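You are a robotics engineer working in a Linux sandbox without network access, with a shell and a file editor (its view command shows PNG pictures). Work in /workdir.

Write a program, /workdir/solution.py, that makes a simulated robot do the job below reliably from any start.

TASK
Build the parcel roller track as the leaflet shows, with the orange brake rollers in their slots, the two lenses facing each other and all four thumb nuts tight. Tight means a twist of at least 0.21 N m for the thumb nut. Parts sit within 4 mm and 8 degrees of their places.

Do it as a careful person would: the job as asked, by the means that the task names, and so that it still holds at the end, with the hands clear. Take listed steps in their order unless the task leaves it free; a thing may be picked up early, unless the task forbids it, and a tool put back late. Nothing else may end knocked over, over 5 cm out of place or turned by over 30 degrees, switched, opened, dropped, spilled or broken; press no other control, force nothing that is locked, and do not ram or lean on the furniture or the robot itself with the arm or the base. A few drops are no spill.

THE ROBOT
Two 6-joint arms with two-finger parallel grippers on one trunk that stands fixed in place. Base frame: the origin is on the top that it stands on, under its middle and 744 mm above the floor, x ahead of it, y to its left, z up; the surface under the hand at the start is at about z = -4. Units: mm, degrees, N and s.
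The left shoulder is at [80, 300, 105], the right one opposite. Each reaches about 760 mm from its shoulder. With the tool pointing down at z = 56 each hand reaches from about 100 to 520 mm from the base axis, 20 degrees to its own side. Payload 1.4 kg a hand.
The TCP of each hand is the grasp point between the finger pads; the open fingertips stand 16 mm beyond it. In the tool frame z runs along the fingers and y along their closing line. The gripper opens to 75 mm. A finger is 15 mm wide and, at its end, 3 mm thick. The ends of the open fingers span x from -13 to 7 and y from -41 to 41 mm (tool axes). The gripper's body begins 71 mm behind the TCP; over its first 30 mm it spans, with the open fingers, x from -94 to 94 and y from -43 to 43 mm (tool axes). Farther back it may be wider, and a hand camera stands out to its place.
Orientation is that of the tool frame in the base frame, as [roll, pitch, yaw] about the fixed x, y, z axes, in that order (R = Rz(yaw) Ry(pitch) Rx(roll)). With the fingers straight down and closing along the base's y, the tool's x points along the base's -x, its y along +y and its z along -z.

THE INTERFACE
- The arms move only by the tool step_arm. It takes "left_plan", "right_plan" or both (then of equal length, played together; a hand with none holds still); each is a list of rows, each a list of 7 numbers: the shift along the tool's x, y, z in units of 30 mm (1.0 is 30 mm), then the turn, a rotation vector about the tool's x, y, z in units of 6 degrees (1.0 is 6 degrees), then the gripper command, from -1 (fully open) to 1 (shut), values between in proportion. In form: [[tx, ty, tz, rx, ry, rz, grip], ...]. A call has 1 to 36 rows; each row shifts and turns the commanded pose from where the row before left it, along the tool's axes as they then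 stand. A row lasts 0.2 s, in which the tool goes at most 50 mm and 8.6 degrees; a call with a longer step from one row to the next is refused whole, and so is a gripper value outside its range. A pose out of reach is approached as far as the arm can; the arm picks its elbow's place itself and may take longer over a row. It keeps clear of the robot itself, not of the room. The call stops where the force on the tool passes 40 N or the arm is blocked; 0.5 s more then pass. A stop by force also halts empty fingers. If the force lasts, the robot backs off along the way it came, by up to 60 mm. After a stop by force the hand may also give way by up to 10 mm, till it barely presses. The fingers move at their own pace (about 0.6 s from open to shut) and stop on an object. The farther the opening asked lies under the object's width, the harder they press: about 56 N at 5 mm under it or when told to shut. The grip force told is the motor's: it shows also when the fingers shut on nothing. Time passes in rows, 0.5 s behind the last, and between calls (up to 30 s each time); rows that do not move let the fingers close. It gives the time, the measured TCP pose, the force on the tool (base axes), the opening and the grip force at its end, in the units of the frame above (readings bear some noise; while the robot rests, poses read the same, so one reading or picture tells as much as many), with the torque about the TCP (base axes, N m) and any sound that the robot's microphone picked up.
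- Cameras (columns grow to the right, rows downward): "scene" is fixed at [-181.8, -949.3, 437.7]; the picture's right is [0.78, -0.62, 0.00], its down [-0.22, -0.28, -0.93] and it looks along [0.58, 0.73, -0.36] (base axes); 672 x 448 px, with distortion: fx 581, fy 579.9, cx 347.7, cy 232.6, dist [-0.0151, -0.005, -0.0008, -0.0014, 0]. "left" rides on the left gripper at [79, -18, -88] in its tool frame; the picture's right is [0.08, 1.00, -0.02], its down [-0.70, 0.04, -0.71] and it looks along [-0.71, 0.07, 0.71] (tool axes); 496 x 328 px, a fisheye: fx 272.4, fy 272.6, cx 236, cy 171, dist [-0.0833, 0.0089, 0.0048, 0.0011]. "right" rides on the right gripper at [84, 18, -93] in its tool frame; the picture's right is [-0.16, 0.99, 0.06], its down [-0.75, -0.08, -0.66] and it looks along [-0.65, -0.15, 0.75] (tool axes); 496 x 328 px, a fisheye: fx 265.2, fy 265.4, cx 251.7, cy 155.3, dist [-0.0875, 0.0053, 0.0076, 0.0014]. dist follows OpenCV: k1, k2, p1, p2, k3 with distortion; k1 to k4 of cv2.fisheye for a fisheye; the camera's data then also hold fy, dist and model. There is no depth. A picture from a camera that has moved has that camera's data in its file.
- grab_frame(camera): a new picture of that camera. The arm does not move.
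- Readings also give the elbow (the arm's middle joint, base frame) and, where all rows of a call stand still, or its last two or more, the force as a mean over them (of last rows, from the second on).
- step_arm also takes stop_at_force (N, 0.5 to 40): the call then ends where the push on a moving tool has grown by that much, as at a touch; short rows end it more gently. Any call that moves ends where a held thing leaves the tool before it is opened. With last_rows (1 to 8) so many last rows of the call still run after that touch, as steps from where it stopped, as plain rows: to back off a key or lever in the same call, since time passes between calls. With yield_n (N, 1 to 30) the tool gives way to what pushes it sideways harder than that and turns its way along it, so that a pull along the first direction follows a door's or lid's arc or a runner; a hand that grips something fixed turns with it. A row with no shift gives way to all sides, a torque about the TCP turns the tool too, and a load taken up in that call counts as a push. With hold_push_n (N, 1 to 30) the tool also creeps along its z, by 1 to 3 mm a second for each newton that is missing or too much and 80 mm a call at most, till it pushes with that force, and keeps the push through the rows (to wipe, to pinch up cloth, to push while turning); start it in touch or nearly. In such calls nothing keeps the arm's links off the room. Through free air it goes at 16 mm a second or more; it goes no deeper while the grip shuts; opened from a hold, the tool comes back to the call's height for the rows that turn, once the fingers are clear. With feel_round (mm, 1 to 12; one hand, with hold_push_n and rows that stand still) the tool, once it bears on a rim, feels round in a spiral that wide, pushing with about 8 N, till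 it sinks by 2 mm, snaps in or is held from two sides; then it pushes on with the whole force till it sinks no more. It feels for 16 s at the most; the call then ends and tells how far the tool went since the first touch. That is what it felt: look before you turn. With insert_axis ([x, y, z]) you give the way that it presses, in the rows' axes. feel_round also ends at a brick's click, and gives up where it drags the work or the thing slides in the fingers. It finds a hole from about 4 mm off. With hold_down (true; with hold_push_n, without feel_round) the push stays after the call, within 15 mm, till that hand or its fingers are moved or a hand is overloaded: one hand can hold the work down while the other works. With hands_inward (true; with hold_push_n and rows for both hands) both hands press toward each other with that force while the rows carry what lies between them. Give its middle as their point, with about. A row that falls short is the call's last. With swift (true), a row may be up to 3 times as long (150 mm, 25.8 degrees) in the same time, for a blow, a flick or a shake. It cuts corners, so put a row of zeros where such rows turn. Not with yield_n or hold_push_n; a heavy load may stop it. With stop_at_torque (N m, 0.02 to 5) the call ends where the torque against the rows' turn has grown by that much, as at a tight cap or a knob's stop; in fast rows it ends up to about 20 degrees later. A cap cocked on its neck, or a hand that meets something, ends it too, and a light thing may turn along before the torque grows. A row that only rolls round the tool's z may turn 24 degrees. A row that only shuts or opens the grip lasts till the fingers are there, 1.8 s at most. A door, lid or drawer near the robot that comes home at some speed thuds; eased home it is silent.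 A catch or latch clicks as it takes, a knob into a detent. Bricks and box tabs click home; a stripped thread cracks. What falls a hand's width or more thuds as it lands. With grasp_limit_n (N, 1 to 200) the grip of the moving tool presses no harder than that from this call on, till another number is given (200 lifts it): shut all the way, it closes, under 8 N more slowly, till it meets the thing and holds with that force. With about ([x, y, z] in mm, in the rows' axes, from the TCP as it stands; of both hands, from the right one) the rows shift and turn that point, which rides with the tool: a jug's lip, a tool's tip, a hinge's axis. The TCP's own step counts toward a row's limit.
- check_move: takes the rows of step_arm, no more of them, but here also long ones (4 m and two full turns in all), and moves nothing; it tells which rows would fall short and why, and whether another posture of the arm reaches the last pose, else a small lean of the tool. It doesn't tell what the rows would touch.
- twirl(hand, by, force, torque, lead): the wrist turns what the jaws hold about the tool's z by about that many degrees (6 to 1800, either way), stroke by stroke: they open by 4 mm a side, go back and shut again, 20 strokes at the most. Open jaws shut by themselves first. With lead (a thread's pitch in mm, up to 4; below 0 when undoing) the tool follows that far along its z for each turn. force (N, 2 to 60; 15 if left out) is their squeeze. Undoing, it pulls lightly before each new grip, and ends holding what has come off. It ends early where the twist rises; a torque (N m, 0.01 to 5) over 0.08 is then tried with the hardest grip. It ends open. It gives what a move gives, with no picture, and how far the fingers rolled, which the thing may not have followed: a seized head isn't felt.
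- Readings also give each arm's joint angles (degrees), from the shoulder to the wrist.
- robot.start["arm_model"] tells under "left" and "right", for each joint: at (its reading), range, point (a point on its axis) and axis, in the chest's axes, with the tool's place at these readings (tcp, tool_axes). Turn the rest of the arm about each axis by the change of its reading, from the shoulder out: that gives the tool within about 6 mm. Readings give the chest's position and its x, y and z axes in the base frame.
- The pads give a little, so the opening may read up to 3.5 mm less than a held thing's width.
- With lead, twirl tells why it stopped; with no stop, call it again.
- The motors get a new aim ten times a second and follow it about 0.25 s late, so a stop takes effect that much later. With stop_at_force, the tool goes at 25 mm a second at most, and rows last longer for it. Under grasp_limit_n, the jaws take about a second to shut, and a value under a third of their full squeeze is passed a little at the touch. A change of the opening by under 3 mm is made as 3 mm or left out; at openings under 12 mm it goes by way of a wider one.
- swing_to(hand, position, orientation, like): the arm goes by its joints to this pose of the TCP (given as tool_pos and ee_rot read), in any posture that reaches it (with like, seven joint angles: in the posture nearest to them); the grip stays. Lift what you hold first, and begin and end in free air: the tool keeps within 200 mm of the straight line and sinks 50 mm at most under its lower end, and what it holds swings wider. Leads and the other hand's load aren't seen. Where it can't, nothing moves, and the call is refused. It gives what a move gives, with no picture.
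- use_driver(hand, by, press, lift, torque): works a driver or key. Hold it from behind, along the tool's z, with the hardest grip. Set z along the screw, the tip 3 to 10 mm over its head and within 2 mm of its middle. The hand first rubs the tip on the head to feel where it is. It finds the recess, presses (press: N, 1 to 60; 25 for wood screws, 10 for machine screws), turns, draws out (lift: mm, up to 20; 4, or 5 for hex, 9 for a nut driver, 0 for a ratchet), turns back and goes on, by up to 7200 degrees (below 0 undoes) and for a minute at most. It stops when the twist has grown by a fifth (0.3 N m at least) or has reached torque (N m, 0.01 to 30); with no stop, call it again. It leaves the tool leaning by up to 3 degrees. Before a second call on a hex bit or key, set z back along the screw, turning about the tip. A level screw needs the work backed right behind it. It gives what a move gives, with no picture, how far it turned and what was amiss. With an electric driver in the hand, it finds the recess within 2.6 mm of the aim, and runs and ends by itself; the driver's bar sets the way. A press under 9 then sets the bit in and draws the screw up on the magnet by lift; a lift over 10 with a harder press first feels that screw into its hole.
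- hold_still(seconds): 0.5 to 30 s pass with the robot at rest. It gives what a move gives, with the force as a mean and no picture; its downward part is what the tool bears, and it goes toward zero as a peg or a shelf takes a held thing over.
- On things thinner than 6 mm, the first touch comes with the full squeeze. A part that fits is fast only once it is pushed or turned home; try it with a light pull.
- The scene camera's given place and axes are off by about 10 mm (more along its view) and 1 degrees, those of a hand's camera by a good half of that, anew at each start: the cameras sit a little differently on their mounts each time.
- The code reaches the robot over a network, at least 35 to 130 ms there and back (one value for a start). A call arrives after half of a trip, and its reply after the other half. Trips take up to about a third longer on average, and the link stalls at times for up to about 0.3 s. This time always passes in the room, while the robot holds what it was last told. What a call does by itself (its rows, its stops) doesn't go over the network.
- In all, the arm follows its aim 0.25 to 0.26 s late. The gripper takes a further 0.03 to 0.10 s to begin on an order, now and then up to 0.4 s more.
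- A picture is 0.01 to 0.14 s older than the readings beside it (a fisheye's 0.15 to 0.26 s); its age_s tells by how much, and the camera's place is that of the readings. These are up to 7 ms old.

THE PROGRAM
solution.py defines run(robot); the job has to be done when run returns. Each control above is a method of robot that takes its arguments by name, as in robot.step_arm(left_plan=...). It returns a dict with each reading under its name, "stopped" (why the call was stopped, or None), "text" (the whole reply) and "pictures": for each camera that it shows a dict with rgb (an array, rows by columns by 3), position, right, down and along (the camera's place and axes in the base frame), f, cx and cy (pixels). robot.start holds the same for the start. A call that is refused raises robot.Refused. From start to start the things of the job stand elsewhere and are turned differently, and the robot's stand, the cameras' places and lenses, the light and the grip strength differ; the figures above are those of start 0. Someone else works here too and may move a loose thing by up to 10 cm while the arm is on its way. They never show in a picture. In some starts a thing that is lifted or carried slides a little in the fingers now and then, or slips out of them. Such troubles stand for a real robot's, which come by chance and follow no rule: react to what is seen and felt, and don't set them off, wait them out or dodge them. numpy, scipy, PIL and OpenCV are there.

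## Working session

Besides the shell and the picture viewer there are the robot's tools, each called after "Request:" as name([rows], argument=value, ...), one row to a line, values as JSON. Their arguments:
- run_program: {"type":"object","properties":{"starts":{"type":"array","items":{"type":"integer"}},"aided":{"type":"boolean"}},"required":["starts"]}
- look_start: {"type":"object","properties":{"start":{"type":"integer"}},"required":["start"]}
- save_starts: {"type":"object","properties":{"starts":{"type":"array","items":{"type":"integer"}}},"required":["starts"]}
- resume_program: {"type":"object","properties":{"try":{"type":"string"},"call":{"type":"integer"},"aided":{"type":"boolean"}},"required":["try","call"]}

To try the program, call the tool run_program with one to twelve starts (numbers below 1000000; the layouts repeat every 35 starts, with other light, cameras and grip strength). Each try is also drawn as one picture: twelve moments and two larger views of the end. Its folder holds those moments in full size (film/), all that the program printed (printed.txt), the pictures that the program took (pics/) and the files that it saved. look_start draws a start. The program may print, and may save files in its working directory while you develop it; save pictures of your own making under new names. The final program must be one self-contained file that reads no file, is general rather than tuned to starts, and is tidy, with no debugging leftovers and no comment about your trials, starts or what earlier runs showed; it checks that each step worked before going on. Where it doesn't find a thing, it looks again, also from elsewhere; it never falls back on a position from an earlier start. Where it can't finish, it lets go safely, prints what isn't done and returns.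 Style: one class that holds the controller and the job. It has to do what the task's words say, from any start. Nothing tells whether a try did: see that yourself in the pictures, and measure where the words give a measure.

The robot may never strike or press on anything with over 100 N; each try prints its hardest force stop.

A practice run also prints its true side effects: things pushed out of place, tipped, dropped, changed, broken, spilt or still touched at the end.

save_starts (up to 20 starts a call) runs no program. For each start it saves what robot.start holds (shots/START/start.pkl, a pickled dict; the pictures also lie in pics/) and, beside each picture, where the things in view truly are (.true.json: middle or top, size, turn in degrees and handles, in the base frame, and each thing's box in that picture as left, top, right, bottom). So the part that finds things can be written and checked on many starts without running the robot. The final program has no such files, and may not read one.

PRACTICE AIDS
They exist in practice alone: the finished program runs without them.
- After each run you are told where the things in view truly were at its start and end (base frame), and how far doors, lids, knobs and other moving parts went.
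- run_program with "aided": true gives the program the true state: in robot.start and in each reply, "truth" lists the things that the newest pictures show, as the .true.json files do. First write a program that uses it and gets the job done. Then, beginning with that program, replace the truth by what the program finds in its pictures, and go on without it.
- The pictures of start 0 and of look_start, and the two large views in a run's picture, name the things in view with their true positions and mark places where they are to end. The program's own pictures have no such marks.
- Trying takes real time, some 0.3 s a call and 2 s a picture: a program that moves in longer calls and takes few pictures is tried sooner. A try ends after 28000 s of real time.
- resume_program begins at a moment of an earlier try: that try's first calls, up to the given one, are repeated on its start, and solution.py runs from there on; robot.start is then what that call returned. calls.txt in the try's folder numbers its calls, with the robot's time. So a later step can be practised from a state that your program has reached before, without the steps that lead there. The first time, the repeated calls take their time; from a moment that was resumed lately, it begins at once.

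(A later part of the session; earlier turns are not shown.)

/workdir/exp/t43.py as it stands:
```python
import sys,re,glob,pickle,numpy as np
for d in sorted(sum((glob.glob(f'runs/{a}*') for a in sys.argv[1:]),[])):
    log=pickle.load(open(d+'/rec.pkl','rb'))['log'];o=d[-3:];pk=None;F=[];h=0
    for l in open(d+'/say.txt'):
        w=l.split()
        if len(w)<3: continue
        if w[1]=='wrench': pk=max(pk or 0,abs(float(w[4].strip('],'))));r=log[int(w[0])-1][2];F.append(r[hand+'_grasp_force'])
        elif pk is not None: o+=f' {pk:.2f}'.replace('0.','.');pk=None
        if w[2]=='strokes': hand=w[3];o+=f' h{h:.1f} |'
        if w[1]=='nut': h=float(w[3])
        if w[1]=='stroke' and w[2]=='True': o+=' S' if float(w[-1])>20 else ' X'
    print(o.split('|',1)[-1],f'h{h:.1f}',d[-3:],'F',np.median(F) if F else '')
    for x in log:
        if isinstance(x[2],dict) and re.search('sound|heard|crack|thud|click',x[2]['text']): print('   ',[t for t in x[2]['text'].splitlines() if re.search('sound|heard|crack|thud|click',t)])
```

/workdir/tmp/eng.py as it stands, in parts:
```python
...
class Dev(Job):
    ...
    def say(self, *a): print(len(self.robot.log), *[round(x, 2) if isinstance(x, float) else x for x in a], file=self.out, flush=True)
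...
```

```bash
cd /workdir; python3 exp/t43.py 031 035 037 042 045 | grep -v '^   ' | cut -c1-230
```

```text
 X .60 h1.6 | .18 .58 h0.9 | .09 X .56 h0.8 | .58 h1.2 130 F 50.0
 .09 S .58 h0.2 | h0.2 | .11 .07 S .63 h0.4 | S .63 h0.6 | S .63 h0.7 131 F 56.1
132 h0.0 132 F 
 .08 .46 .56 h0.6 | S .57 h1.4 | .07 .59 h0.7 | .09 S .59 h1.1 133 F 50.9
 S .37 .51 .62 h1.2 | S .59 h0.5 | .09 .64 h1.3 | S .60 h1.3 134 F 58.9
 S .59 h1.5 | .09 S .62 h-0.8 | .23 .57 h0.9 | .07 .57 h0.8 135 F 56.0
 S .29 S .56 h1.2 | .10 .14 X .61 h0.8 | .11 .10 .10 X .28 X .48 X .58 h0.2 | .11 .49 X .60 h1.1 136 F 57.0
 .58 h0.6 | .56 h1.0 | .60 h1.7 | .13 .62 h1.3 137 F 52.0
 S .58 h1.9 | S .56 h1.6 | .09 .57 h1.0 | .12 X .56 h1.0 138 F 52.0
 .29 .42 .52 .58 h1.1 | S .47 .62 h0.9 | .12 X .56 h1.1 | .57 h1.1 139 F 51.1
 S .60 h1.4 | S .59 h0.9 | S .61 h1.2 | .08 .58 h0.1 140 F 56.0
 S .58 h1.3 | S .38 S .43 .41 S .48 S .52 S .57 h0.7 | .18 .38 X .46 X .59 h0.5 | .05 S .56 h0.0 141 F 51.1
 .12 .58 h1.3 | X .60 h1.3 | .54 X .59 h0.8 | .57 h1.0 142 F 51.1
 S .57 h1.8 | .08 .13 X .59 h0.5 | S .61 h1.3 | .12 .56 h0.9 143 F 57.9
 S .58 h1.0 | S .25 X .34 X .48 S .46 X .52 X h1.9 | X .52 S .53 S .62 h1.8 | S .57 h0.9 | S .60 h1.0 144 F 51.0
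 .11 X .63 h0.8 | S .48 X .57 h1.4 | S .57 h1.7 | S .59 h1.3 145 F 58.9
 .07 X .56 h1.4 | S .56 h1.9 | S .63 h1.6 | S .58 h1.3 150 F 57.2
 S .38 X .58 h1.6 | .56 h0.2 | .13 S .60 h1.1 | .23 .57 h0.8 154 F 52.1
 S .44 .59 h2.0 | .56 h1.1 | .07 S .56 h1.1 | .06 X .58 h1.4 155 F 60.1
 S .62 h1.2 | S .60 h1.3 | S .62 h1.5 | .12 S .58 h0.7 156 F 58.1
 S .48 .61 h1.1 | .56 h1.2 | .20 .58 h1.1 | .08 .07 X .61 h0.3 159 F 56.0
 .08 .63 h0.2 | S .57 h1.1 | S .56 h1.1 | .07 S .42 S .50 S .56 h1.0 163 F 53.0
 S .47 S .48 S .54 h1.6 | .07 S .57 h0.8 | .06 S .53 h0.9 | S .59 h1.3 146 F 59.9
 .06 S .57 h-0.6 | h2.0 | S .33 S .45 S .50 S .43 S .55 h1.2 | S .52 h1.1 | .10 S .57 h0.4 147 F 49.9
 .17 S .55 h1.0 | S .56 h0.9 | S .51 h1.1 | S .56 h1.8 148 F 51.05
 S .54 h1.1 | S .57 h1.6 | .54 h0.4 | .52 h1.3 149 F 51.9
 S .55 h1.2 | .10 .10 S .54 h-0.5 | S .54 h0.8 | S .62 h1.9 151 F 54.05
 S .52 h1.5 | S .56 h1.2 | .10 S .58 h0.9 | S .43 S .54 h1.1 152 F 60.0
 S .52 h1.3 | S .30 S .41 S .40 S .42 S .55 h1.1 | .08 S .51 h1.1 | .11 S .55 h-1.8 153 F 57.0
 .08 S .52 h0.8 | S .51 h1.0 | .10 S .53 h0.4 | S .53 h1.1 157 F 53.0
 .12 .03 .03 .01 .07 S .38 S .46 S .56 h-0.1 | S .47 S .56 h1.4 | .08 S .56 h0.9 | S .58 h0.7 158 F 54.0
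 .51 h1.0 | S .51 h1.5 | .09 S .58 h-1.0 | .09 .07 S .35 S .49 S .58 h0.2 160 F 55.0
 S .52 h1.5 | .11 .09 S .53 h0.2 | .10 S .64 h0.2 | S .52 h1.4 161 F 51.9
162 h0.0 162 F 
 S .33 S .47 S .47 S .50 S .60 h0.8 | .09 S .37 S .50 S .58 h0.6 | S .56 h1.3 | S .33 S .42 S .45 S .50 S .51 h1.3 180 F 59.0
 S .60 h0.8 | .53 h1.3 | S .52 h1.6 | S .54 h0.9 182 F 49.9
 S .37 S .35 S .44 S .54 h1.1 | S .23 S .40 S .53 h1.1 | .08 S .55 h0.5 | .08 S .59 h0.8 185 F 56.9
 .23 S .51 h0.8 | S .55 h0.8 | .10 .08 S .54 h0.6 | S .53 h1.7 188 F 57.0
 S .44 S .54 h1.0 | S .51 h1.8 | .06 S .53 h0.1 | .09 S .51 h0.8 190 F 60.0
 S .54 h1.4 | S .46 S .48 S .49 S .53 h0.7 | S .52 h1.1 | .13 S .55 h1.5 191 F 58.0
 S .52 h1.1 | .09 S .55 h0.3 | S .55 h1.2 | S .51 h1.2 192 F 53.0
 S .49 S .56 h1.3 | S .51 h1.1 | S .55 h0.9 | S .53 h1.0 227 F 53.1
 S .56 h0.7 | S .43 S .56 h1.4 | S .51 h0.9 | S .59 h1.6 202 F 51.0
 S .54 h1.7 | .08 S .55 h0.2 | S .58 h1.2 | .06 S .51 h0.5 209 F 50.9
 S .55 h1.6 | .08 S .25 S .38 S .40 S .39 S .45 S .42 S .44 S .45 S h1.0 | .31 S .31 S .36 S .39 S .38 S .37 S .37 S .33 S .42 S .41 S .39 S .44 S .46 S .47 S .48 S .55 h1.1 | .09 S .53 h0.4 | .07 S .59 h0.7 226 F 57.9
 S .55 h1.4 | S .56 h1.1 | S .53 h1.1 | .11 S .52 h0.8 261 F 58.0
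 .53 h1.0 | .20 S .64 h1.0 | S .53 h1.8 372 F 60.2
 S .53 h0.9 | S .52 h1.8 | .08 S .57 h1.0 | S .52 h1.3 409 F 49.8
 .08 S .31 S .39 S .36 S .42 S .43 S .46 S .48 S .56 h0.3 | .07 S .55 h0.4 | .09 S .53 h0.1 | .08 .08 .20 .56 h1.0 468 F 56.9
 .15 S .46 S .51 h1.1 | S .51 h1.1 | S .46 S .51 h5.4 | .13 .09 .20 S .53 h0.9 503 F 57.0
```

```bash
cd /workdir; python3 - <<'E'
import re
o='';n=0
for l in open('runs/045_start226/say.txt'):
    w=l.split()
    if len(w)<3: continue
    if w[2]=='strokes': n+=1;o+='\n'+l.strip()[:100]
    if n in(1,2):
        if w[1]=='wrench': o+=' %.2f'%abs(float(re.findall(r'\[([^\]]*)\]',l)[0].split()[2]))
        if w[1]=='stroke' and w[2]=='True': o+='\n'+w[0]+' S '+re.findall(r'\[([^\]]*)\]',l)[0].split()[-1]+' w'+w[-1]+':'
print(o)
E
grep -n wrench runs/045_start226/say.txt | sed -n 52,60p | cut -c1-170
```

```text
533 == strokes left [-0.21  0.   -0.98] [-170. -420.]
606 S -41.72 w26.3: 0.38 0.50 0.55
647 == strokes left [-0.21  0.   -0.98] [-190. -455.] 0.05 0.07 0.03 0.08 0.06
724 S 162.76 w27.7: 0.25 0.20 0.11 0.01 0.13
738 S 113.89 w26.3: 0.38 0.31 0.24 0.14 0.03
752 S 118.15 w26.6: 0.40 0.38 0.26 0.19 0.07
766 S 118.37 w26.6: 0.37 0.39 0.30 0.21 0.16
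780 S 118.49 w26.6: 0.45 0.37 0.29 0.20 0.13
794 S 119.31 w26.6: 0.40 0.42 0.32 0.23 0.16
808 S 119.64 w26.6: 0.44 0.42 0.32 0.23 0.15
822 S 122.23 w27.0: 0.44 0.45 0.37 0.29 0.23
836 S 124.21 w27.0:
842 == strokes left [-0.1   0.   -0.99] [-195. -450.]
1096 == strokes right [-0.1   0.   -0.99] [-110. -355.]
1217 == strokes right [ 0.  0. -1.] [-130. -360.]
301:851 wrench [0.02, -0.01, 0.08] [-1.3, 1.9, 2.8] [-0.12  0.1  -0.31  0.02 -0.06  1.25]
302:852 wrench [-0.01, 0.09, 0.04] [0.8, 1.9, 0.8] [-0.03  0.29 -0.33  0.05 -0.03  1.04]
306:862 wrench [0.05, -0.07, 0.31] [-1.8, -1.3, 0.8] [ 0.11  0.36 -0.28 -0.13  0.04  1.76]
307:863 wrench [0.06, -0.02, 0.28] [-0.7, 0.9, 3.2] [ 0.37  0.46 -0.34 -0.24  0.05  2.61]
308:864 wrench [0.04, 0.06, 0.21] [-1.3, 1.2, 3.3] [ 0.52  0.53 -0.37 -0.17  0.12  2.57]
309:865 wrench [0.02, 0.09, 0.16] [0.1, 0.8, 2.9] [ 0.2   0.6  -0.41  0.01  0.12  1.67]
310:866 wrench [-0.02, 0.1, 0.06] [-1.3, 1.5, 2.5] [ 0.11  0.4  -0.29  0.04  0.15  0.96]
314:876 wrench [0.06, -0.16, 0.36] [-2.9, -0.8, 3.4] [ 0.09  0.41 -0.27 -0.14  0.01  1.94]
315:877 wrench [0.07, -0.03, 0.3] [-1.4, 0.3, 2.3] [ 0.1   0.64 -0.39 -0.24 -0.08  2.57]
```

```bash
cd /workdir; grep -n -B6 -A3 "width 15" runs/045_start372/say.txt | cut -c1-200; echo; grep -E "==|at grip|width|TROUBLE|held" runs/045_start261/say.txt | tail -22 | head -12 | cut -c1-200; echo;  grep -E "==|at grip|width|TROUBLE|held" runs/045_start226/say.txt | tail -20 | cut -c1-200
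```

```text
286-893   nut 0.71 2.16 [-3.55 -1.21  0.    0.    0.    1.66]
287-896 wrench [-0.16, 0.03, 0.39] [-2.1, 1.9, 1.1] [ 0.04  0.14 -0.23 -0.17  0.01  2.54]
288-897 wrench [0.24, 0.63, 0.53] [2.2, -1.7, 0.6] [ 0.08  0.36 -0.62 -0.03 -0.1   3.48]
289-900   nut 0.77 1.79 [-3.4  -1.17  0.    0.    0.    1.68]
290-901 == nut right 3.99 [ 0.5   0.   -0.87] [-4.5   0.   18.97] [ 575.65 -577.31] to [156.  69.] True t 1869.0
291-914 at grip 0.84 [ 2.66 -0.2   0.17 -0.2  -0.33  0.23]
292:915 width 15.8 27.94
293-915 TROUBLE the nut isn't gripped squarely
294-927 find [('nut', 0.1), ('nut', 0.09)]
295-1009 find [('nut', 0.14), ('nut', 0.09)]
--
297-1009 == rake right [-36. 113. -98.] inf [ 175.45 -490.97] 2066.5
298-1009 TROUBLE the nut can't be taken from where it lies
299-1018 find [('nut', 0.06), ('nut', 0.05)]
300-1100 find [('nut', 0.1), ('nut', 0.09)]
301-1100 == nut right 5.5 [ 0.59  0.   -0.81] [-5.29  0.   18.46] [ 576.21 -583.78] to [156.  69.] True t 2226.9
302-1107 at grip 0.32 [ 0.63 -0.09 -1.39  0.15 -0.19 -0.08]
303:1108 width 15.9 27.95
304-1108 TROUBLE the nut isn't gripped squarely
305-1119 find [('nut', 0.08), ('nut', 0.07)]
306-1202 find [('nut', 0.1), ('nut', 0.09)]

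1589 width 0.0 25.21
1589 TROUBLE the reflector isn't gripped squarely
1708 == reflector left 12.26 [-0.   -0.1  -0.99] [ 0.    0.73 44.78] [509.42 424.23] to [-185.   69.] True t 3246.2
1712 TROUBLE the reflector isn't where it should be
1829 == reflector left 5.63 [-0. -0. -1.] [ 0.    0.   44.82] [478.58 450.7 ] to [-185.   69.] True t 3440.5
1835 TROUBLE the reflector isn't where it should be
1954 == reflector left 13.66 [ 0.    0.1  -0.99] [-0.   -0.73 44.78] [507.28 430.31] to [-185.   69.] True t 3660.3
1962 at grip 0.44 [ 0.69  0.25 -0.15  0.21 -0.09 -0.29]
1963 width 0.0 25.21
1963 TROUBLE the reflector isn't gripped squarely
2081 == reflector left 1.07 [ 0.21  0.   -0.98] [-1.46  0.   44.66] [519.6 424.4] to [343.32 308.02] False t 3872.5
2090 at grip 0.43 [-0.15  0.23  0.53  0.02  0.07 -0.17]

1198 at grip 0.75 [-0.72  0.32 -0.77  0.15  0.12 -0.21]
1199 width 26.6 28.83
1201 held 0.84 [ 2.58 -0.07 -0.08 -0.17  0.06 -0.03]
1217 == strokes right [ 0.  0. -1.] [-130. -360.]
1315 == reflector left 13.32 [-0.35  0.35 -0.87] [ 2.47 -2.47 43.8 ] [-18.86 274.58] to [439.52 394.03] False t 2384.2
1325 at grip 0.97 [-0.01 -0.72  0.29 -0.11  0.03  0.01]
1326 width 34.6 35.58
1328 held 1.0 [ 0.22 -0.25 -0.33  0.08  0.14  0.14]
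1338 == reflector left 1.66 [-0. -0. -1.] [ 0.    0.   44.74] [438.69 394.22] to [-185.   69.] True t 2446.1
1345 at grip 0.8 [-0.11  0.51 -0.19 -1.31 -0.45 -0.09]
1346 width 24.5 25.16
1348 held 0.95 [ 0.23 -0.41 -0.79  0.8  -0.22  0.78]
1368 == sensor left 3.81 [-0. -0. -1.] [ 0.    0.   44.74] [471.74 513.75] to [-185.  -69.] True t 2493.9
1375 at grip 0.88 [ 0.32 -0.11  1.09 -0.04 -0.02 -0.23]
1376 width 24.1 25.16
1378 held 0.8 [ 0.32  3.15 -0.29  0.63 -0.43  0.09]
1402 == stop right 0.89 [ 0.1   0.   -0.99] [-0.52  0.   67.86] [ 263.63 -479.21] to [186.   0.] True t 2557.8
1412 at grip 0.75 [ 0.   -0.08  0.33  0.22  0.03 -0.04]
1413 width 7.6 8.39
1415 held 0.85 [ 0.92 -0.8   0.12 -0.54 -0.75 -0.14]
```

```bash
cd /workdir; cat exp/g11.py | head -40; cat exp/h1.py; cat dev/full.py dev/part.py; ls dev; grep -h TROUBLE runs/03[157]*/say.txt runs/04[25]*/say.txt | cut -d' ' -f3- | sort | uniq -c | sort -rn
```

```text
exec(open('exp/h1.py').read().split("def one")[0])
import collections
def dirs():
    L={}
    for d in sorted(glob.glob('runs/*')):
        if glob.glob(d+'/cp_*_rail.pkl') and (glob.glob(d+'/cp_*_reflector.pkl') or 'start132' in d and '031' in d): L[int(d.split('start')[1].split('_')[0])%35]=d
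    return L
def mounts():
    M=[]
    for d in sorted(glob.glob('runs/03[57]_*')+glob.glob('runs/042_*')):
        j=load(sorted(glob.glob(d+'/cp_*'))[-1]);M.append([a.camera.local@nudge(j.mean[a.camera.delta]) for a in j.arm.values()])
    return np.array(M)
def one(a):
    k,d=a;res=collections.defaultdict(list);R=np.random.default_rng(k)
    for kinds,cp in ((['rail'],'rail'),(['roller','brake'],'roller'),(['bar'],'bar'),(['nut'],'nut'),(['reflector','sensor','stop'],'nut')):
        cps=sorted(glob.glob(d+f'/cp_*_{cp}.pkl'))
        if not cps: continue
        j=load(cps[-1] if 'stop' in kinds else cps[0]);j.snags=[]
        for m in M[PICK]:
            for arm,mm in zip(j.arm.values(),m): arm.camera.local=mm;j.mean[arm.camera.delta]=0
            for kind in kinds:
                for n,p in enumerate(j.loose(kind)): res[kind,n,tuple(j.where(p)[:2,3].round().astype(int).tolist())].append((j.ways_off(p).costs+j.grips(kind)[1]).min())
    return '\n'.join(f'{k} {d[5:]} {key} {np.round(v)}' for key,v in res.items() if max(v)>13)
if __name__=='__main__' and 'g11' in sys.argv[0]:
    M=mounts();print(M[:,:,:3,3].min(0),M[:,:,:3,3].max(0));o=np.argsort(M[:,:,0,3].mean(1));PICK=o[[0,len(o)//2,-2,-1]];print(M[PICK][:,:,:3,3].reshape(-1,6))
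    print('\n'.join(x for x in par(one,sorted(dirs().items())) if x))
exec(open('exp/off.py').read())
def load(p):
    j=Dev.__new__(Dev);j.notes=[];j.out=sys.stdout;j.robot=Record(log=[]);j.restore(p);j.reply={'t':0};return j
def one(p):
    out=[]
    for flip in (0,180):
        j=load(p);kind=p.split('_')[-1][:-4];seats=[s for s in sum(j.steps,[]) if s.kind==kind and not s.done];b=j.loose(kind)[0]
        b.kind=FALLEN[kind];b.mesh=j.meshes[b.kind];j.attach(b,None,b.local@nudge(j.mean[b.delta])@pose(turn=rot([0,0,flip])),np.ones(6))
        take=j.ways_off(b);m=j.transfer(b,None,take,take)
        if np.isinf(m.cost): out.append(f'{p[5:]} {flip} NO TAKE');continue
        h=m.hand;T=j.where(b)@m.take@m.grip;j.arm[h].joints=j.arm[h].joints+j.posture_for(h,T)-j.posture(h);j.arm[OTHER[h]].joints=REST[OTHER[h]]
        j.take_over(m);j.arm[h].width=FITS[b.kind].width*j.size;j.arm[h].fingers.mesh=finger_mesh(round(j.arm[h].width));j.arm[h].joints=j.arm[h].joints+j.above(h,T,50)-j.posture(h)
        j.recast(b,kind);t=time.time();w=j.ways_from(h);mv=j.next_move([b],[w],seats)
        if np.isinf(mv.cost): out.append(f'{p[5:]} {flip} {h} NO PASS {np.isfinite(w.costs).sum()}');continue
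        q=w.postures[mv.choice];r1=j.route(h,q) is not None;j.arm[h].joints=j.arm[h].joints+q-j.posture(h);s=j.above(mv.hand,j.where(b)@mv.take@mv.grip@pose([0,0,-70]),0)
        out.append(f'{p[14:17]} {kind} {flip} {h} {m.cost:.1f} x{m.grip[0,3]:.0f} t{m.grip[0,2]:.1f}| {mv.cost:.1f} {bool(mv.seat.parent)} x{mv.grip[0,3]:.0f} t{mv.grip[0,2]:.1f} {np.round(j.gaps[mv.choice])} cl {j.clearance(mv.hand,s[None])[0]:.0f} route {r1} {j.route(mv.hand,s) is not None} z {j.tool(h)[2,2]:.1f} x {j.where(b)[2,0]:.1f} {time.time()-t:.0f}s')
    return '\n'.join(out)
if __name__=='__main__' and 'h1' in sys.argv[0]:
    L=['runs/037_start162/cp_0505_bar.pkl']+[sorted(glob.glob(d+f'/cp_*_{k}.pkl'))[1] for d in sorted(glob.glob('runs/037_*'))[:int(sys.argv[1])] for k in ('rail','bar')]
    print('\n'.join(par(one,L)))
def main(j):
    if 'CP' in globals(): j.restore(CP)
    t=time.time();j.build();j.finish();j.checkpoint('end');j.say('real',time.time()-t,'cpu',time.process_time())
class Enough(Exception): pass
def main(j):
    if 'CP' in globals(): j.restore(CP)
    t=time.time();adv=j.advance
    def advance(step):
        if step[0].kind in UNTIL or j.reply.get('t',0)>TMAX: raise Enough
        adv(step)
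    Dev.advance=lambda s,step:advance(step)
    try: j.build()
    except Enough: pass
    j.finish();j.checkpoint('end');j.say('real',time.time()-t,'cpu',time.process_time())
aid.py
common.py
drag.py
drop.py
e1.py
e2.py
e3.py
e4.py
e5.py
feel.py
full.py
guard.py
guard2.py
lim.py
part.py
topple.py
u_nut.py
u_roller.py
     12 the reflector can't be taken from where it lies
     11 no rail is seen
     10 the reflector isn't where it should be
     10 the rail isn't where it should be
     10 the nut can't be taken from where it lies
      9 the nut isn't where it should be
      8 the sensor can't be reached by the fingers
      8 the bar was set down, to be sought afresh
      8 the bar doesn't go in
      6 the bar isn't where it should be
      6 no clear way for the left arm
      3 the roller was set down, to be sought afresh
      3 the roller doesn't go in
      3 the reflector isn't gripped squarely
      3 the nut was set down, to be sought afresh
      3 the nut doesn't go in
      3 a nut doesn't get tight
      2 the right arm was stopped on its way
      2 the nut isn't gripped squarely
      2 the nut can't be reached by the fingers
      2 the left arm was stopped on its way
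      1 the stop isn't where it should be
```

```bash
cd /workdir; sed -n 912,917p runs/045_start372/calls.txt | cut -c1-150; cat > solution.py <<'E'
def run(robot):
    robot.grab_frame(camera="right")
    for f in (5, 200):
        r = robot.step_arm(right_plan=[[0] * 6 + [1.0]] * 6, grasp_limit_n=f)
        print(f, r["right_width"], r["right_grasp_force"], r["t"])
        robot.grab_frame(camera="right")
E
cat dev/topple.py dev/drop.py; cat src/40_survey.py
```

```text
912 1894.2 s step_arm
913 1895.8 s step_arm
914 1897.7 s step_arm
915 1899.9 s step_arm
916 1901.4 s step_arm
917 1904.1 s step_arm
def main(j):
    place = Job.place; j.survey(); j.steps = [j.steps[0], j.steps[3]]; hit = set(); R = np.random.default_rng(int(j.size * 1e4))
    def place2(self, move):
        n = sum(s.done for s in sum(self.steps, []))
        if n not in hit:
            hit.add(n); h = move.hand; F = self.where(move.part); H = self.hold(move); F[2, 3] = self.bench + 22
            for s in R.permutation([-1, 1]):
                T = F @ pose(turn=rot([s * (36 if move.part.kind == 'rail' else 50), 0, 0])) @ inverse(H); q = self.posture_for(h, T)
                if np.isfinite(q[0]) and self.clearance(h, q[None])[0] > 6:
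                    self.glide(h, T); self.set_grip(h, 44); self.glide(h, T @ pose([0, 0, -45])); print(len(self.robot.log), 'TIPPED', move.part.kind); self.shut(h); break
        place(self, move)
    Job.place = place2
    j.build(); j.finish()
WHEN = [0.05, None, 0.4, None, 0.65, None, 0.25, None, 0.9, None]
def main(j):
    j.restore(CP); travel = Job.travel; place = Job.place; todo = list(WHEN); now = [None]
    def place2(self, move):
        if not todo: raise SystemError
        now[0] = todo.pop(0); place(self, move)
    def travel2(self, hand, goal, path=None):
        if self.arm[hand].held and now[0]:
            path = self.route(hand, goal); k = max(int(now[0] * len(path)), 2); now[0] = None
            travel(self, hand, path[k], path[:k + 1]); print(len(self.robot.log), 'DROP', self.arm[hand].held.kind, self.where(self.arm[hand].held)[:3, 3])
            self.set_grip(hand, self.arm[hand].width + 8); self.shut(hand); path = None
        travel(self, hand, goal, path)
    Job.place, Job.travel = place2, travel2
    try: j.build()
    except SystemError: pass
    j.finish()

    # ---- Finding things

    @contextmanager
    def recalled(self, shot):
        """Thinks the arms back to where they stood for a picture."""
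        now = self.stance()
        self.take_stance(shot.stance)
        yield
        self.take_stance(now)

    def stance(self):
        return [(arm.joints, arm.sag, arm.play, arm.fingers.mesh) for arm in self.arm.values()]

    def take_stance(self, stance):
        for arm, state in zip(self.arm.values(), stance):
            arm.joints, arm.sag, arm.play, arm.fingers.mesh = state
            self.loosen(arm.slack, SLACK, keep=0.0)

    def prepare(self, shots):
        """Notes where the pictures were taken from and which of their pixels the robot and the leaflets leave free."""
        for shot in shots:
            with self.recalled(shot):
                shot.camera = self.where(self.arm[shot.hand].camera)
                blinds = [(thing, frame) for thing, frame in self.stage(shot) if thing.kind == "arm"]
            pixels = np.moveaxis(np.indices(shot.shape)[::-1, 2::4, 2::4], 0, -1)
            hidden = self.cast(blinds, self.rays(shot.lens, pixels).reshape(-1, 3)).thing.reshape(pixels.shape[:2]) >= 0
            hidden = cv2.dilate(hidden.astype(np.float32), np.ones((3, 3)))
            shot.layers["free"] = shot.layers["valid"] * (cv2.resize(hidden, shot.shape[::-1]) < 0.5)

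    def gather(self, shots, layer, *grids):
        """A layer of the pictures at a grid of points over the bench: the least of several grids, near views counting most."""
        total, weights = 0.0, 0.02
        for shot in shots:
            seen = [cv2.transform(grid, (inverse(shot.camera) @ pose([0, 0, self.bench]))[:3]) for grid in grids]
            pixels = [self.project(shot.lens, points) for points in seen]
            free, value = (np.min([self.sample(shot, name, at) for at in pixels], 0) for name in ("free", layer))
            weight = free * (400 ** 2 / np.maximum(np.square(seen[0]).sum(-1), 250 ** 2)) ** 3
            total, weights = total + weight * value, weights + weight
        return (total / weights).astype(np.float32)

    @staticmethod
    def grid(area, level=0.0):
        xs, ys = (np.arange(low, high + CELL / 2, CELL) for low, high in area)
        return np.dstack(np.broadcast_arrays(xs[:, None], ys, level))

    def candidates(self, shots, kind, area, count):
        """The places where a part's cross section best fits the bench as seen from above, each as (fit, pose)."""
        sign, shape = SIGNS[kind], self.meshes[kind]
        seen = self.gather(shots, sign.layer, *(self.grid(area, level * self.size) for level in sign.levels))
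        reach = CELL * int((sign.reach * self.size + 16) / CELL)
        window = self.grid([(-reach, reach)] * 2) / self.size + (0, 0, sign.levels[-1] - sign.lift)
        section = cv2.GaussianBlur((distance_to(shape, window) < 0).astype(np.float32), (0, 0), 0.7)
        best, yaws = np.zeros((2, *seen.shape))
        for yaw in np.arange(0, sign.period, 360 / sign.reach):
            inside = cv2.warpAffine(section, cv2.getRotationMatrix2D([reach / CELL] * 2, yaw, 1), section.shape)
            near = cv2.dilate(inside, cv2.getStructuringElement(cv2.MORPH_ELLIPSE, (9, 9)))
            near /= near.sum()
            inside -= (inside * near).sum()
            spread = cv2.filter2D(seen ** 2, -1, near) - cv2.filter2D(seen, -1, near) ** 2
            fit = cv2.filter2D(seen, -1, inside * near) / np.sqrt((spread + sign.faint ** 2) * (inside ** 2 * near).sum())
            best, yaws = np.maximum(best, fit), np.where(fit > best, yaw, yaws)
        places, found = self.grid(area, sign.lift * self.size), []
        if kind == "stop" and not self.steps:  # at first it stands in a wooden rack
            best *= np.minimum(0.35 + 3 * cv2.blur(self.gather(shots, ("orange", "tint"), places), (17, 17)), 1)
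        if self.base:
            best *= np.interp(np.linalg.norm(places - self.where(self.base)[:3, 3], axis=2) - KIT.spread, (0, 160), (1, 0))
        for part in self.parts:
            if part.parent is None:
                best[self.covers(part.mesh, self.where(part), self.size, places, 4)] = 0
        for _ in range(count):
            cell = np.unravel_index(best.argmax(), best.shape)
            found.append((best[cell], pose(places[cell], rot([0, 0, yaws[cell]]))))
            best[self.covers(shape, found[-1][1], self.size * np.array([1.8, 1]), places, 16)] = 0
        return found

    @staticmethod
    def covers(shape, frame, scale, points, margin):
        """Which points lie over or under a shape's bounding box."""
        local = apply(inverse(frame), points)[..., :2]
        return ((local > shape.low[:2] * scale - margin) & (local < shape.high[:2] * scale + margin)).all(-1)

    def review(self, shots, thing, most=4):
        """Fits a thing to the stored pictures that show it best. Returns the mean share of its outline that was found."""
        points = apply(self.where(thing), self.scale_of(thing) * lattice(thing.mesh.low, thing.mesh.high, 60))

        def worth(shot):
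            seen = apply(inverse(shot.camera), points)
            return (self.sample(shot, "free", self.project(shot.lens, seen)[None]) / np.linalg.norm(seen, axis=1)).sum()

        shares = []
        for shot in sorted(shots, key=worth, reverse=True)[:most]:
            with self.recalled(shot):
                shares.append(self.match(shot, thing))
        shares = [share for share in shares if share is not None]
        return sum(shares) / (len(shares) + 0.2)

    def find_base(self, shots):
        """Finds the base plate by its arrow, then the kit's size and both arms' calibration from its outline."""
        self.prepare(shots)
        for shot in shots:
            shot.fit, shot.arrow = self.candidates([shot], "base", MIDDLE, 1)[0]
        best = [max((shot for shot in shots if shot.hand == hand), key=lambda shot: shot.fit) for hand in HANDS]
        if min(shot.fit for shot in best) < 0.55:
            raise Trouble("the base plate isn't seen")
        self.base = self.new_thing("base", None, best[0].arrow, [50, 50, 0, 0, 0, 10])
        self.parts.append(self.base)
        for shot in shots:
            if shot in best or shot.fit > 0.8:
                with self.recalled(shot):
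                    for end in ([-70, 0, KIT.plate], [70, 0, KIT.plate]):
                        self.sight(shot, self.base, end, apply(inverse(shot.camera) @ pose([0, 0, self.bench]) @ shot.arrow, end))
        start, trials = (self.mean, self.cov), []
        for size in (0.93, 0.965, 1.0, 1.035, 1.07):
            self.mean, self.cov = start
            self.observe(np.eye(1, len(self.mean)), [size - self.size], [0.012])
            share = sum(self.review([shot for shot in shots if shot.hand == hand], self.base) for hand in HANDS)
            trials.append((share, self.mean, self.cov))
        self.say("sizes", np.array([(trial[0], trial[1][0]) for trial in trials]).ravel())  # DEV
        _, self.mean, self.cov = max(trials, key=lambda trial: trial[0])

    def sight(self, shot, thing, point, ray):
        """Notes that a point of a thing lies on a ray of the camera."""
        seen = apply(inverse(self.where(self.arm[shot.hand].camera)) @ self.where(thing), point)
        across = np.linalg.svd([ray])[2][1:]
        self.observe(across @ adjoint(pose(-seen))[:3] @ self.seen_slopes(shot, thing)[:6], -across @ seen, [4, 4])

    def new_part(self, kind, local):
        return self.new_thing(kind, None, local, self.lying(kind))

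    def lying(self, kind, spread=5.0):
        """The doubt in the pose of a part that lies on the bench or in its rack."""
        turn = min(np.degrees(spread / self.meshes[kind].high[0]), SIGNS[kind].period / 8)
        return [spread, spread, 0.1 * spread * (SIGNS[kind].lift > 0), 0, 0, turn]

    def find(self, shots, kinds, area, count, least=0.07):
        """Adds the parts of some kinds that the pictures show in an area, up to a given number, and returns them.

        Once the work has begun, a part may have left its rack for the bare bench. A fallen beam may face either way.
        """
        self.prepare(shots)
        known, trials, found = (self.mean, self.cov, self.parts), [], []

        def trial(kind, fit, local):
            self.parts = self.parts + [self.new_part(kind, local)]
            share = self.review(shots, self.parts[-1])
            self.mean, self.cov, self.parts = known
            return Record(score=fit * share ** 2, kind=kind, local=local)

        for kind in kinds:
            drops = {0, (SIGNS[kind].lift + self.meshes[kind].low[2]) * self.size * bool(self.steps and kind in RACKS)}
            lies = [pose([0, 0, -drop], rot([0, 0, yaw])) for drop in drops for yaw in {0, 180 * (kind in FALLEN.values())}]
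            trials += [max((trial(kind, fit, local @ lie) for lie in lies), key=attrgetter("score"))
                       for fit, local in self.candidates(shots, kind, area, count + 10) if fit > 0.25]
        self.trials = trials  # DEV
        self.say("find", [(best.kind, round(float(best.score), 2)) for best in sorted(trials, key=attrgetter("score"))[::-1][:count + 1]])  # DEV
        for best in sorted(trials, key=attrgetter("score"), reverse=True)[:count]:
            if best.score > least:
                found.append(self.new_part(best.kind, best.local))
                self.parts.append(found[-1])
                self.review(shots, found[-1], most=7)
        return found

    def find_leaflet(self, shots, near):
        """Finds a leaning sheet by its light rim, near a pose. Returns its pose scaled by its width, or None."""
        run, ones = np.linspace(0.04, 0.96, 12), np.ones(12)
        rim = np.column_stack([np.zeros(48), np.r_[run, run, ones, 0 * ones] - 0.5, np.r_[0 * ones, ones, run, run] * LEAFLET.height])
        outward = np.repeat([[0, 0, -1], [0, 0, 1], [0, 1, 0], [0, -1, 0]], 12, 0)

        def sheet(x, y, yaw, width):
            return pose([x, y, 2], width * rot([0, 0, yaw]) @ rot([0, LEAFLET.lean, 0]))

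        guess, spread = [*near[:2, 3], yaw_of(near), 415], np.array([40, 55, 4, 15])
        for gap in np.geomspace(0.04, 0.005, 10):
            trials = guess + spread * self.random.normal(size=(500, 4))
            sheets = np.array([sheet(*trial) for trial in trials])
            inner, outer = (self.gather(shots, "bright", apply(sheets, rim + side * gap * outward)) for side in (-1, 1))
            contrasts = np.clip(inner - outer, -0.3, 0.5).mean(1)
            best = trials[np.argsort(-contrasts)[:30]]
            guess, spread = best.mean(0), 1.2 * best.std(0)
        self.say("leaflet", guess, contrasts.max())  # DEV
        if contrasts.max() < 0.08:
            return None
        corners = apply(sheet(*guess), box([0], (-0.5, 0.5), (0, LEAFLET.height)))
        self.furnish(np.vstack([corners, corners * (1, 1, 0)]))
        return sheet(*guess)

    def furnish(self, corners, tone="arm"):
        self.furniture.append(Record(kind=tone, parent=None, mesh=mesh([(tone, corners)])))

    def find_leaflets(self, shots):
        """Maps the robot's mast, the leaflet beyond the base plate and any that stands next to it. Returns the first."""
        self.furniture = []
        self.furnish(np.vstack([can(60, (0, 120), sides=8), box((-250, -30), (-30, 30), [500])]))
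        self.prepare(shots)
        sheet = self.find_leaflet(shots, self.where(self.base) @ pose([0, 260, 0], rot([0, 0, 90])))
        if sheet is None:
            raise Trouble("the leaflet isn't seen")
        self.find_leaflet(shots, pose(-800 * unit(sheet[:3, 1])) @ sheet)
        return sheet

    def find_racks(self, shots, sheet):
        """Maps the racks under the kit's parts. Wood beyond the kit is the end of a rack of other work, with tall parts in it."""
        self.prepare(shots)
        places, along = self.grid(BENCH, 15.0), pose(self.where(self.base)[:3, 3] * (1, 1, 0), rot([0, 0, yaw_of(sheet)]))
        wood = cv2.blur(self.gather(shots, "orange", places), (3, 3)) > 0.09
        wood &= np.linalg.norm(places - along[:3, 3], axis=2) > KIT.spread
        for part in self.parts:
            frame = self.where(part)
            if part.kind not in (*BEAMS, "nut"):
                wood[self.covers(part.mesh, frame, self.size, places, 35)] = False
            if part.kind in RACKS:
                (x, y, z), frame[2, 3] = RACKS[part.kind], 0
                self.furnish(apply(frame, self.size * box((-x, x), (-y, y), (0, z))), "wood")
        count, labels = cv2.connectedComponents(wood.astype(np.uint8))
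        for label in range(1, count):
            patch = apply(inverse(along), places[labels == label])
            if len(patch) * CELL ** 2 > 300:
                end = box(*zip(patch.min(0) - (22, 0, 15), patch.max(0) + (22, 0, 120)))
                self.furnish(apply(along, np.vstack([end, end + (0, np.sign(end[0, 1]) * 250, 0)])), "wood")

    def read_leaflet(self, shots, sheet):
        """The slots that the leaflet's view from above gives to the brake rollers, counted along the arrow."""
        xs = np.arange(-200, 201, 2.0)
        strip = apply(sheet, LEAFLET.plan + LEAFLET.scale * np.dstack(np.broadcast_arrays(0, -xs, np.arange(-40, 41, 10)[:, None])))
        blue, orange = (self.gather(shots, layer, strip).mean(0) for layer in ("blue", "orange"))
        blue, orange = blue / max(blue.max(), 0.1), orange / max(orange.max(), 0.1)
        slots = (np.arange(8) - 3.5) * KIT.pitch + np.arange(-30, 31, 2)[:, None]
        slots = slots[np.interp(slots[..., None] + np.arange(-12, 13, 4), xs, blue + orange).sum((1, 2)).argmax()]
        brakes = np.flatnonzero(np.interp(slots, xs, orange - blue) > 0)
        self.say("slots", slots[0], np.interp(slots, xs, orange - blue))  # DEV
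        if len(brakes) != SIGNS["brake"].count:
            raise Trouble("the leaflet can't be read")
        return brakes

    def sweep(self):
        """Pictures of the whole bench from high above."""
        shots = []
        for hand in HANDS:
            self.rest(hand)
        for hand, side in SIDE.items():
            self.set_grip(hand, 2, wait=False)
            for posture in SWEEP * (side, 1, 1, 1, side, side):
                self.travel(hand, posture)
                shots.append(shot := self.snap(hand))
                shot.layers = {name: layer.astype(np.float16) for name, layer in shot.layers.items()}
            self.rest(hand)
        return shots

    def view(self, hands, target, distance, elevation, bearings=(), focus=None):
        """Looks at a point with the first of some hands that can. Returns the picture, or None."""
        for hand in hands:
            posture = self.viewpoint(hand, target, distance, elevation, bearings)
            if posture is not None and (path := self.route(hand, posture)) is not None:
                self.travel(hand, posture, path)
                return self.look(hand, focus)
        return None

    @staticmethod
    def nearer(point):
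        return HANDS if point[1] > 0 else HANDS[::-1]

    def calibrate(self):
        """Looks at the base plate from near by, with the wrists bent many ways."""
        self.cov *= 4
        for hand, side in SIDE.items():
            for x, distance, elevation, azimuth in CLOSE_VIEWS:
                self.view([hand], apply(self.where(self.base), [x * side, 0, 20]), distance, elevation, [azimuth * side])
                self.say("calibrate", hand, self.base.share, self.mean[:2] * (100, 1), np.sqrt(np.diag(self.cov)[:2]) * (100, 1))  # DEV
            self.rest(hand)

    def survey(self):
        """Finds the parts and what stands round them, and reads the leaflet."""
        shots = self.sweep()
        self.find_base(shots)
        brake_slots = self.read_leaflet(shots, sheet := self.find_leaflets(shots))
        for kind, sign in SIGNS.items():
            if kind != "base" and sign.count:
                self.find(shots, [kind], BENCH, sign.count)
        self.find_racks(shots, sheet)
        self.calibrate()
        self.find_racks(shots, self.find_leaflets(shots))
        self.extent = np.array([self.where(part)[:2, 3] for part in self.parts] + [arm.foot[:2] for arm in self.arm.values()])
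        self.steps = self.seats(brake_slots)

    def follow_base(self, hand):
        """Judges by the hand's last picture whether the base plate has been moved, and if so, finds it again from above."""

        def share():
            seen = [part for part in self.parts if self.base in (part, part.parent) and part.share is not None]
            return (sum(part.share * part.points for part in seen) + 20) / (sum(part.points for part in seen) + 40)

        self.note("assembly", share=share())  # DEV
        if share() > 0.3:
            return
        self.say("BASE LOST", share())  # DEV
        before = self.where(self.base)
        for bearing in (0, -60, 60, 0):
            if shot := self.view([OTHER[hand]], before[:3, 3], 380, 60, [bearing]):
                self.rematch(shot, self.base, (0, 4, 10) + (20, 35, 50) * 5)
                self.look(shot.hand)
                self.say("refound", share(), self.moved(self.base, before))  # DEV
                if share() > 0.45:
                    break
        if share() < 0.45 or self.moved(self.base, before) > 4:
            raise Trouble("the base plate has been moved")

    def moved(self, part, before):
        """How far either end of a part lies from where it did at an earlier pose."""
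        return np.linalg.norm(apply(self.where(part) - before, self.ends(part)), axis=1).max()

    def lose(self, part, why="isn't where it should be"):
        """Forgets where a part was thought to be."""
        self.last_seen[part.kind.removeprefix("fallen ")] = self.where(part)[:3, 3]
        self.parts.remove(part)
        if part.parent in HANDS:
            self.arm[part.parent].held = None
        for seat in sum(self.steps, []):
            if seat.part is part:
                seat.part, seat.done = None, False
        raise Trouble(f"the {part.kind} {why}")

    def search_for(self, kind, count):
        """Looks for missing parts: round the place where one was last seen, else all over the bench.

        A fallen rail is told by its outline, a fallen bar only by its width between the fingers.
        """
        kinds = [kind, FALLEN[kind]] if kind == "rail" else [kind]
        if kind in self.last_seen:
            x, y, _ = place = self.last_seen.pop(kind) * (1, 1, 0)
            self.rest(self.nearer(place)[1])
            shots = [self.view(self.nearer(place), place, 330, 70, [azimuth]) for azimuth in (-70, 0, 70)]
            area = [(middle - 330, middle + 330) for middle in (x, y)]
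            if any(shots) and self.find([shot for shot in shots if shot], kinds, area, count, least=0.2):
                return
        self.find(self.sweep(), kinds, BENCH, count)

    def face_lens(self, block):
        """Looks round the sensor or the reflector till its lens's side is known, and turns its model that way."""
        for distance in (170, 170, 170, 230, 230, 230, 200, 200):
            second, best = np.argsort(block.sides)[-2:]
            if min(block.sides[best], 3) - block.sides[second] > 1.5 and block.sides[best] > -0.4:
                local = block.local @ nudge(self.mean[block.delta]) @ pose(turn=rot([0, 0, 90 * best]))
                self.attach(block, block.parent, local, self.lying(block.kind, 1.0))
                block.sides = np.roll(block.sides, -best)
                return
            frame, side = self.where(block), np.argmax(block.sides + self.random.normal(0, 0.3, 4))
            middle = apply(frame, [0, 0, KIT.lens_z])
            self.view(self.nearer(middle), middle, distance, 40, [yaw_of(frame) + 90 * side + 180], block)
            self.say("lens", side, block.share, block.sides)  # DEV
```

Request:
resume_program(try="045_start372", call=914, aided=true)

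```text
start 372: the program ran to its end; ended at 1904 s after 5 calls; force stops 0; side effects: rk nut3 is still touched; picture: runs/046_start372/film.png
truly, at the start (base frame, mm): track base middle [357.0, -29.0, 33.0], turned -95.0 degrees; slotted rail middle [497.0, 208.0, 9.0], turned -88.0 degrees; guide bar middle [554.0, 160.0, 2.0], turned -95.0 degrees; slotted rail middle [467.0, -300.0, 9.0], turned -94.0 degrees; guide bar middle [516.0, -274.0, 2.0], turned -96.0 degrees; roller middle [385.0, 391.0, 12.0], turned -97.0 degrees; roller middle [292.0, -450.0, 11.0], turned -86.0 degrees; roller middle [371.0, 274.0, 12.0], turned -97.0 degrees; roller middle [280.0, -273.0, 11.0], turned -86.0 degrees; brake roller middle [364.0, 215.0, 12.0], turned -97.0 degrees; roller middle [288.0, -391.0, 11.0], turned -86.0 degrees; brake roller middle [378.0, 332.0, 12.0], turned -97.0 degrees; roller middle [284.0, -332.0, 11.0], turned -86.0 degrees; end stop middle [194.0, -524.0, 36.0], turned 19.0 degrees; light sensor middle [188.0, 231.0, 17.0], turned -48.0 degrees; thumb nut middle [290.0, 494.0, -1.0], turned 15.0 degrees
truly, at the end (base frame, mm): track base middle [357.0, -29.0, 33.0], turned -95.0 degrees; slotted rail middle [286.0, -22.0, 22.0], turned 85.0 degrees; guide bar middle [286.0, -23.0, 49.0], turned -96.0 degrees; slotted rail middle [427.0, -35.0, 22.0], turned -95.0 degrees; guide bar middle [427.0, -37.0, 49.0], turned -95.0 degrees; roller middle [369.0, 99.0, 30.0], turned -95.0 degrees; roller middle [364.0, 63.0, 30.0], turned -95.0 degrees; roller middle [358.0, -10.0, 30.0], turned -95.0 degrees; brake roller middle [351.0, -83.0, 30.0], turned -95.0 degrees; roller middle [355.0, -46.0, 30.0], turned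 -95.0 degrees; brake roller middle [342.0, -155.0, 30.0], turned -96.0 degrees; roller middle [360.0, 27.0, 30.0], turned -95.0 degrees; end stop middle [194.0, -524.0, 36.0], turned 19.0 degrees; light sensor middle [188.0, 231.0, 17.0], turned -48.0 degrees; thumb nut middle [302.0, 135.0, 68.0], turned 155.0 degrees; thumb nut middle [441.0, 122.0, 68.0], turned 156.0 degrees
5 16.2 6.7 1901.8
200 15.8 60.3 1903.8
```

```bash
cd /workdir; ls runs/046_start372/pics | tail -5; python3 - <<'E'
import cv2,glob,numpy as np
P=sorted(glob.glob('runs/046_start372/pics/*right.png'))[-3:]
ims=[cv2.resize(cv2.imread(p)[::-1,::-1][90:250,160:360],None,fx=3,fy=3,interpolation=cv2.INTER_CUBIC) for p in P[:2]]
cv2.imwrite('tmp/a.png',np.hstack([np.clip(255*(i/255.)**0.6,0,255).astype(np.uint8) for i in ims]))
E
```

```text
976_right.png
978_right.json
978_right.png
980_right.json
980_right.png
```

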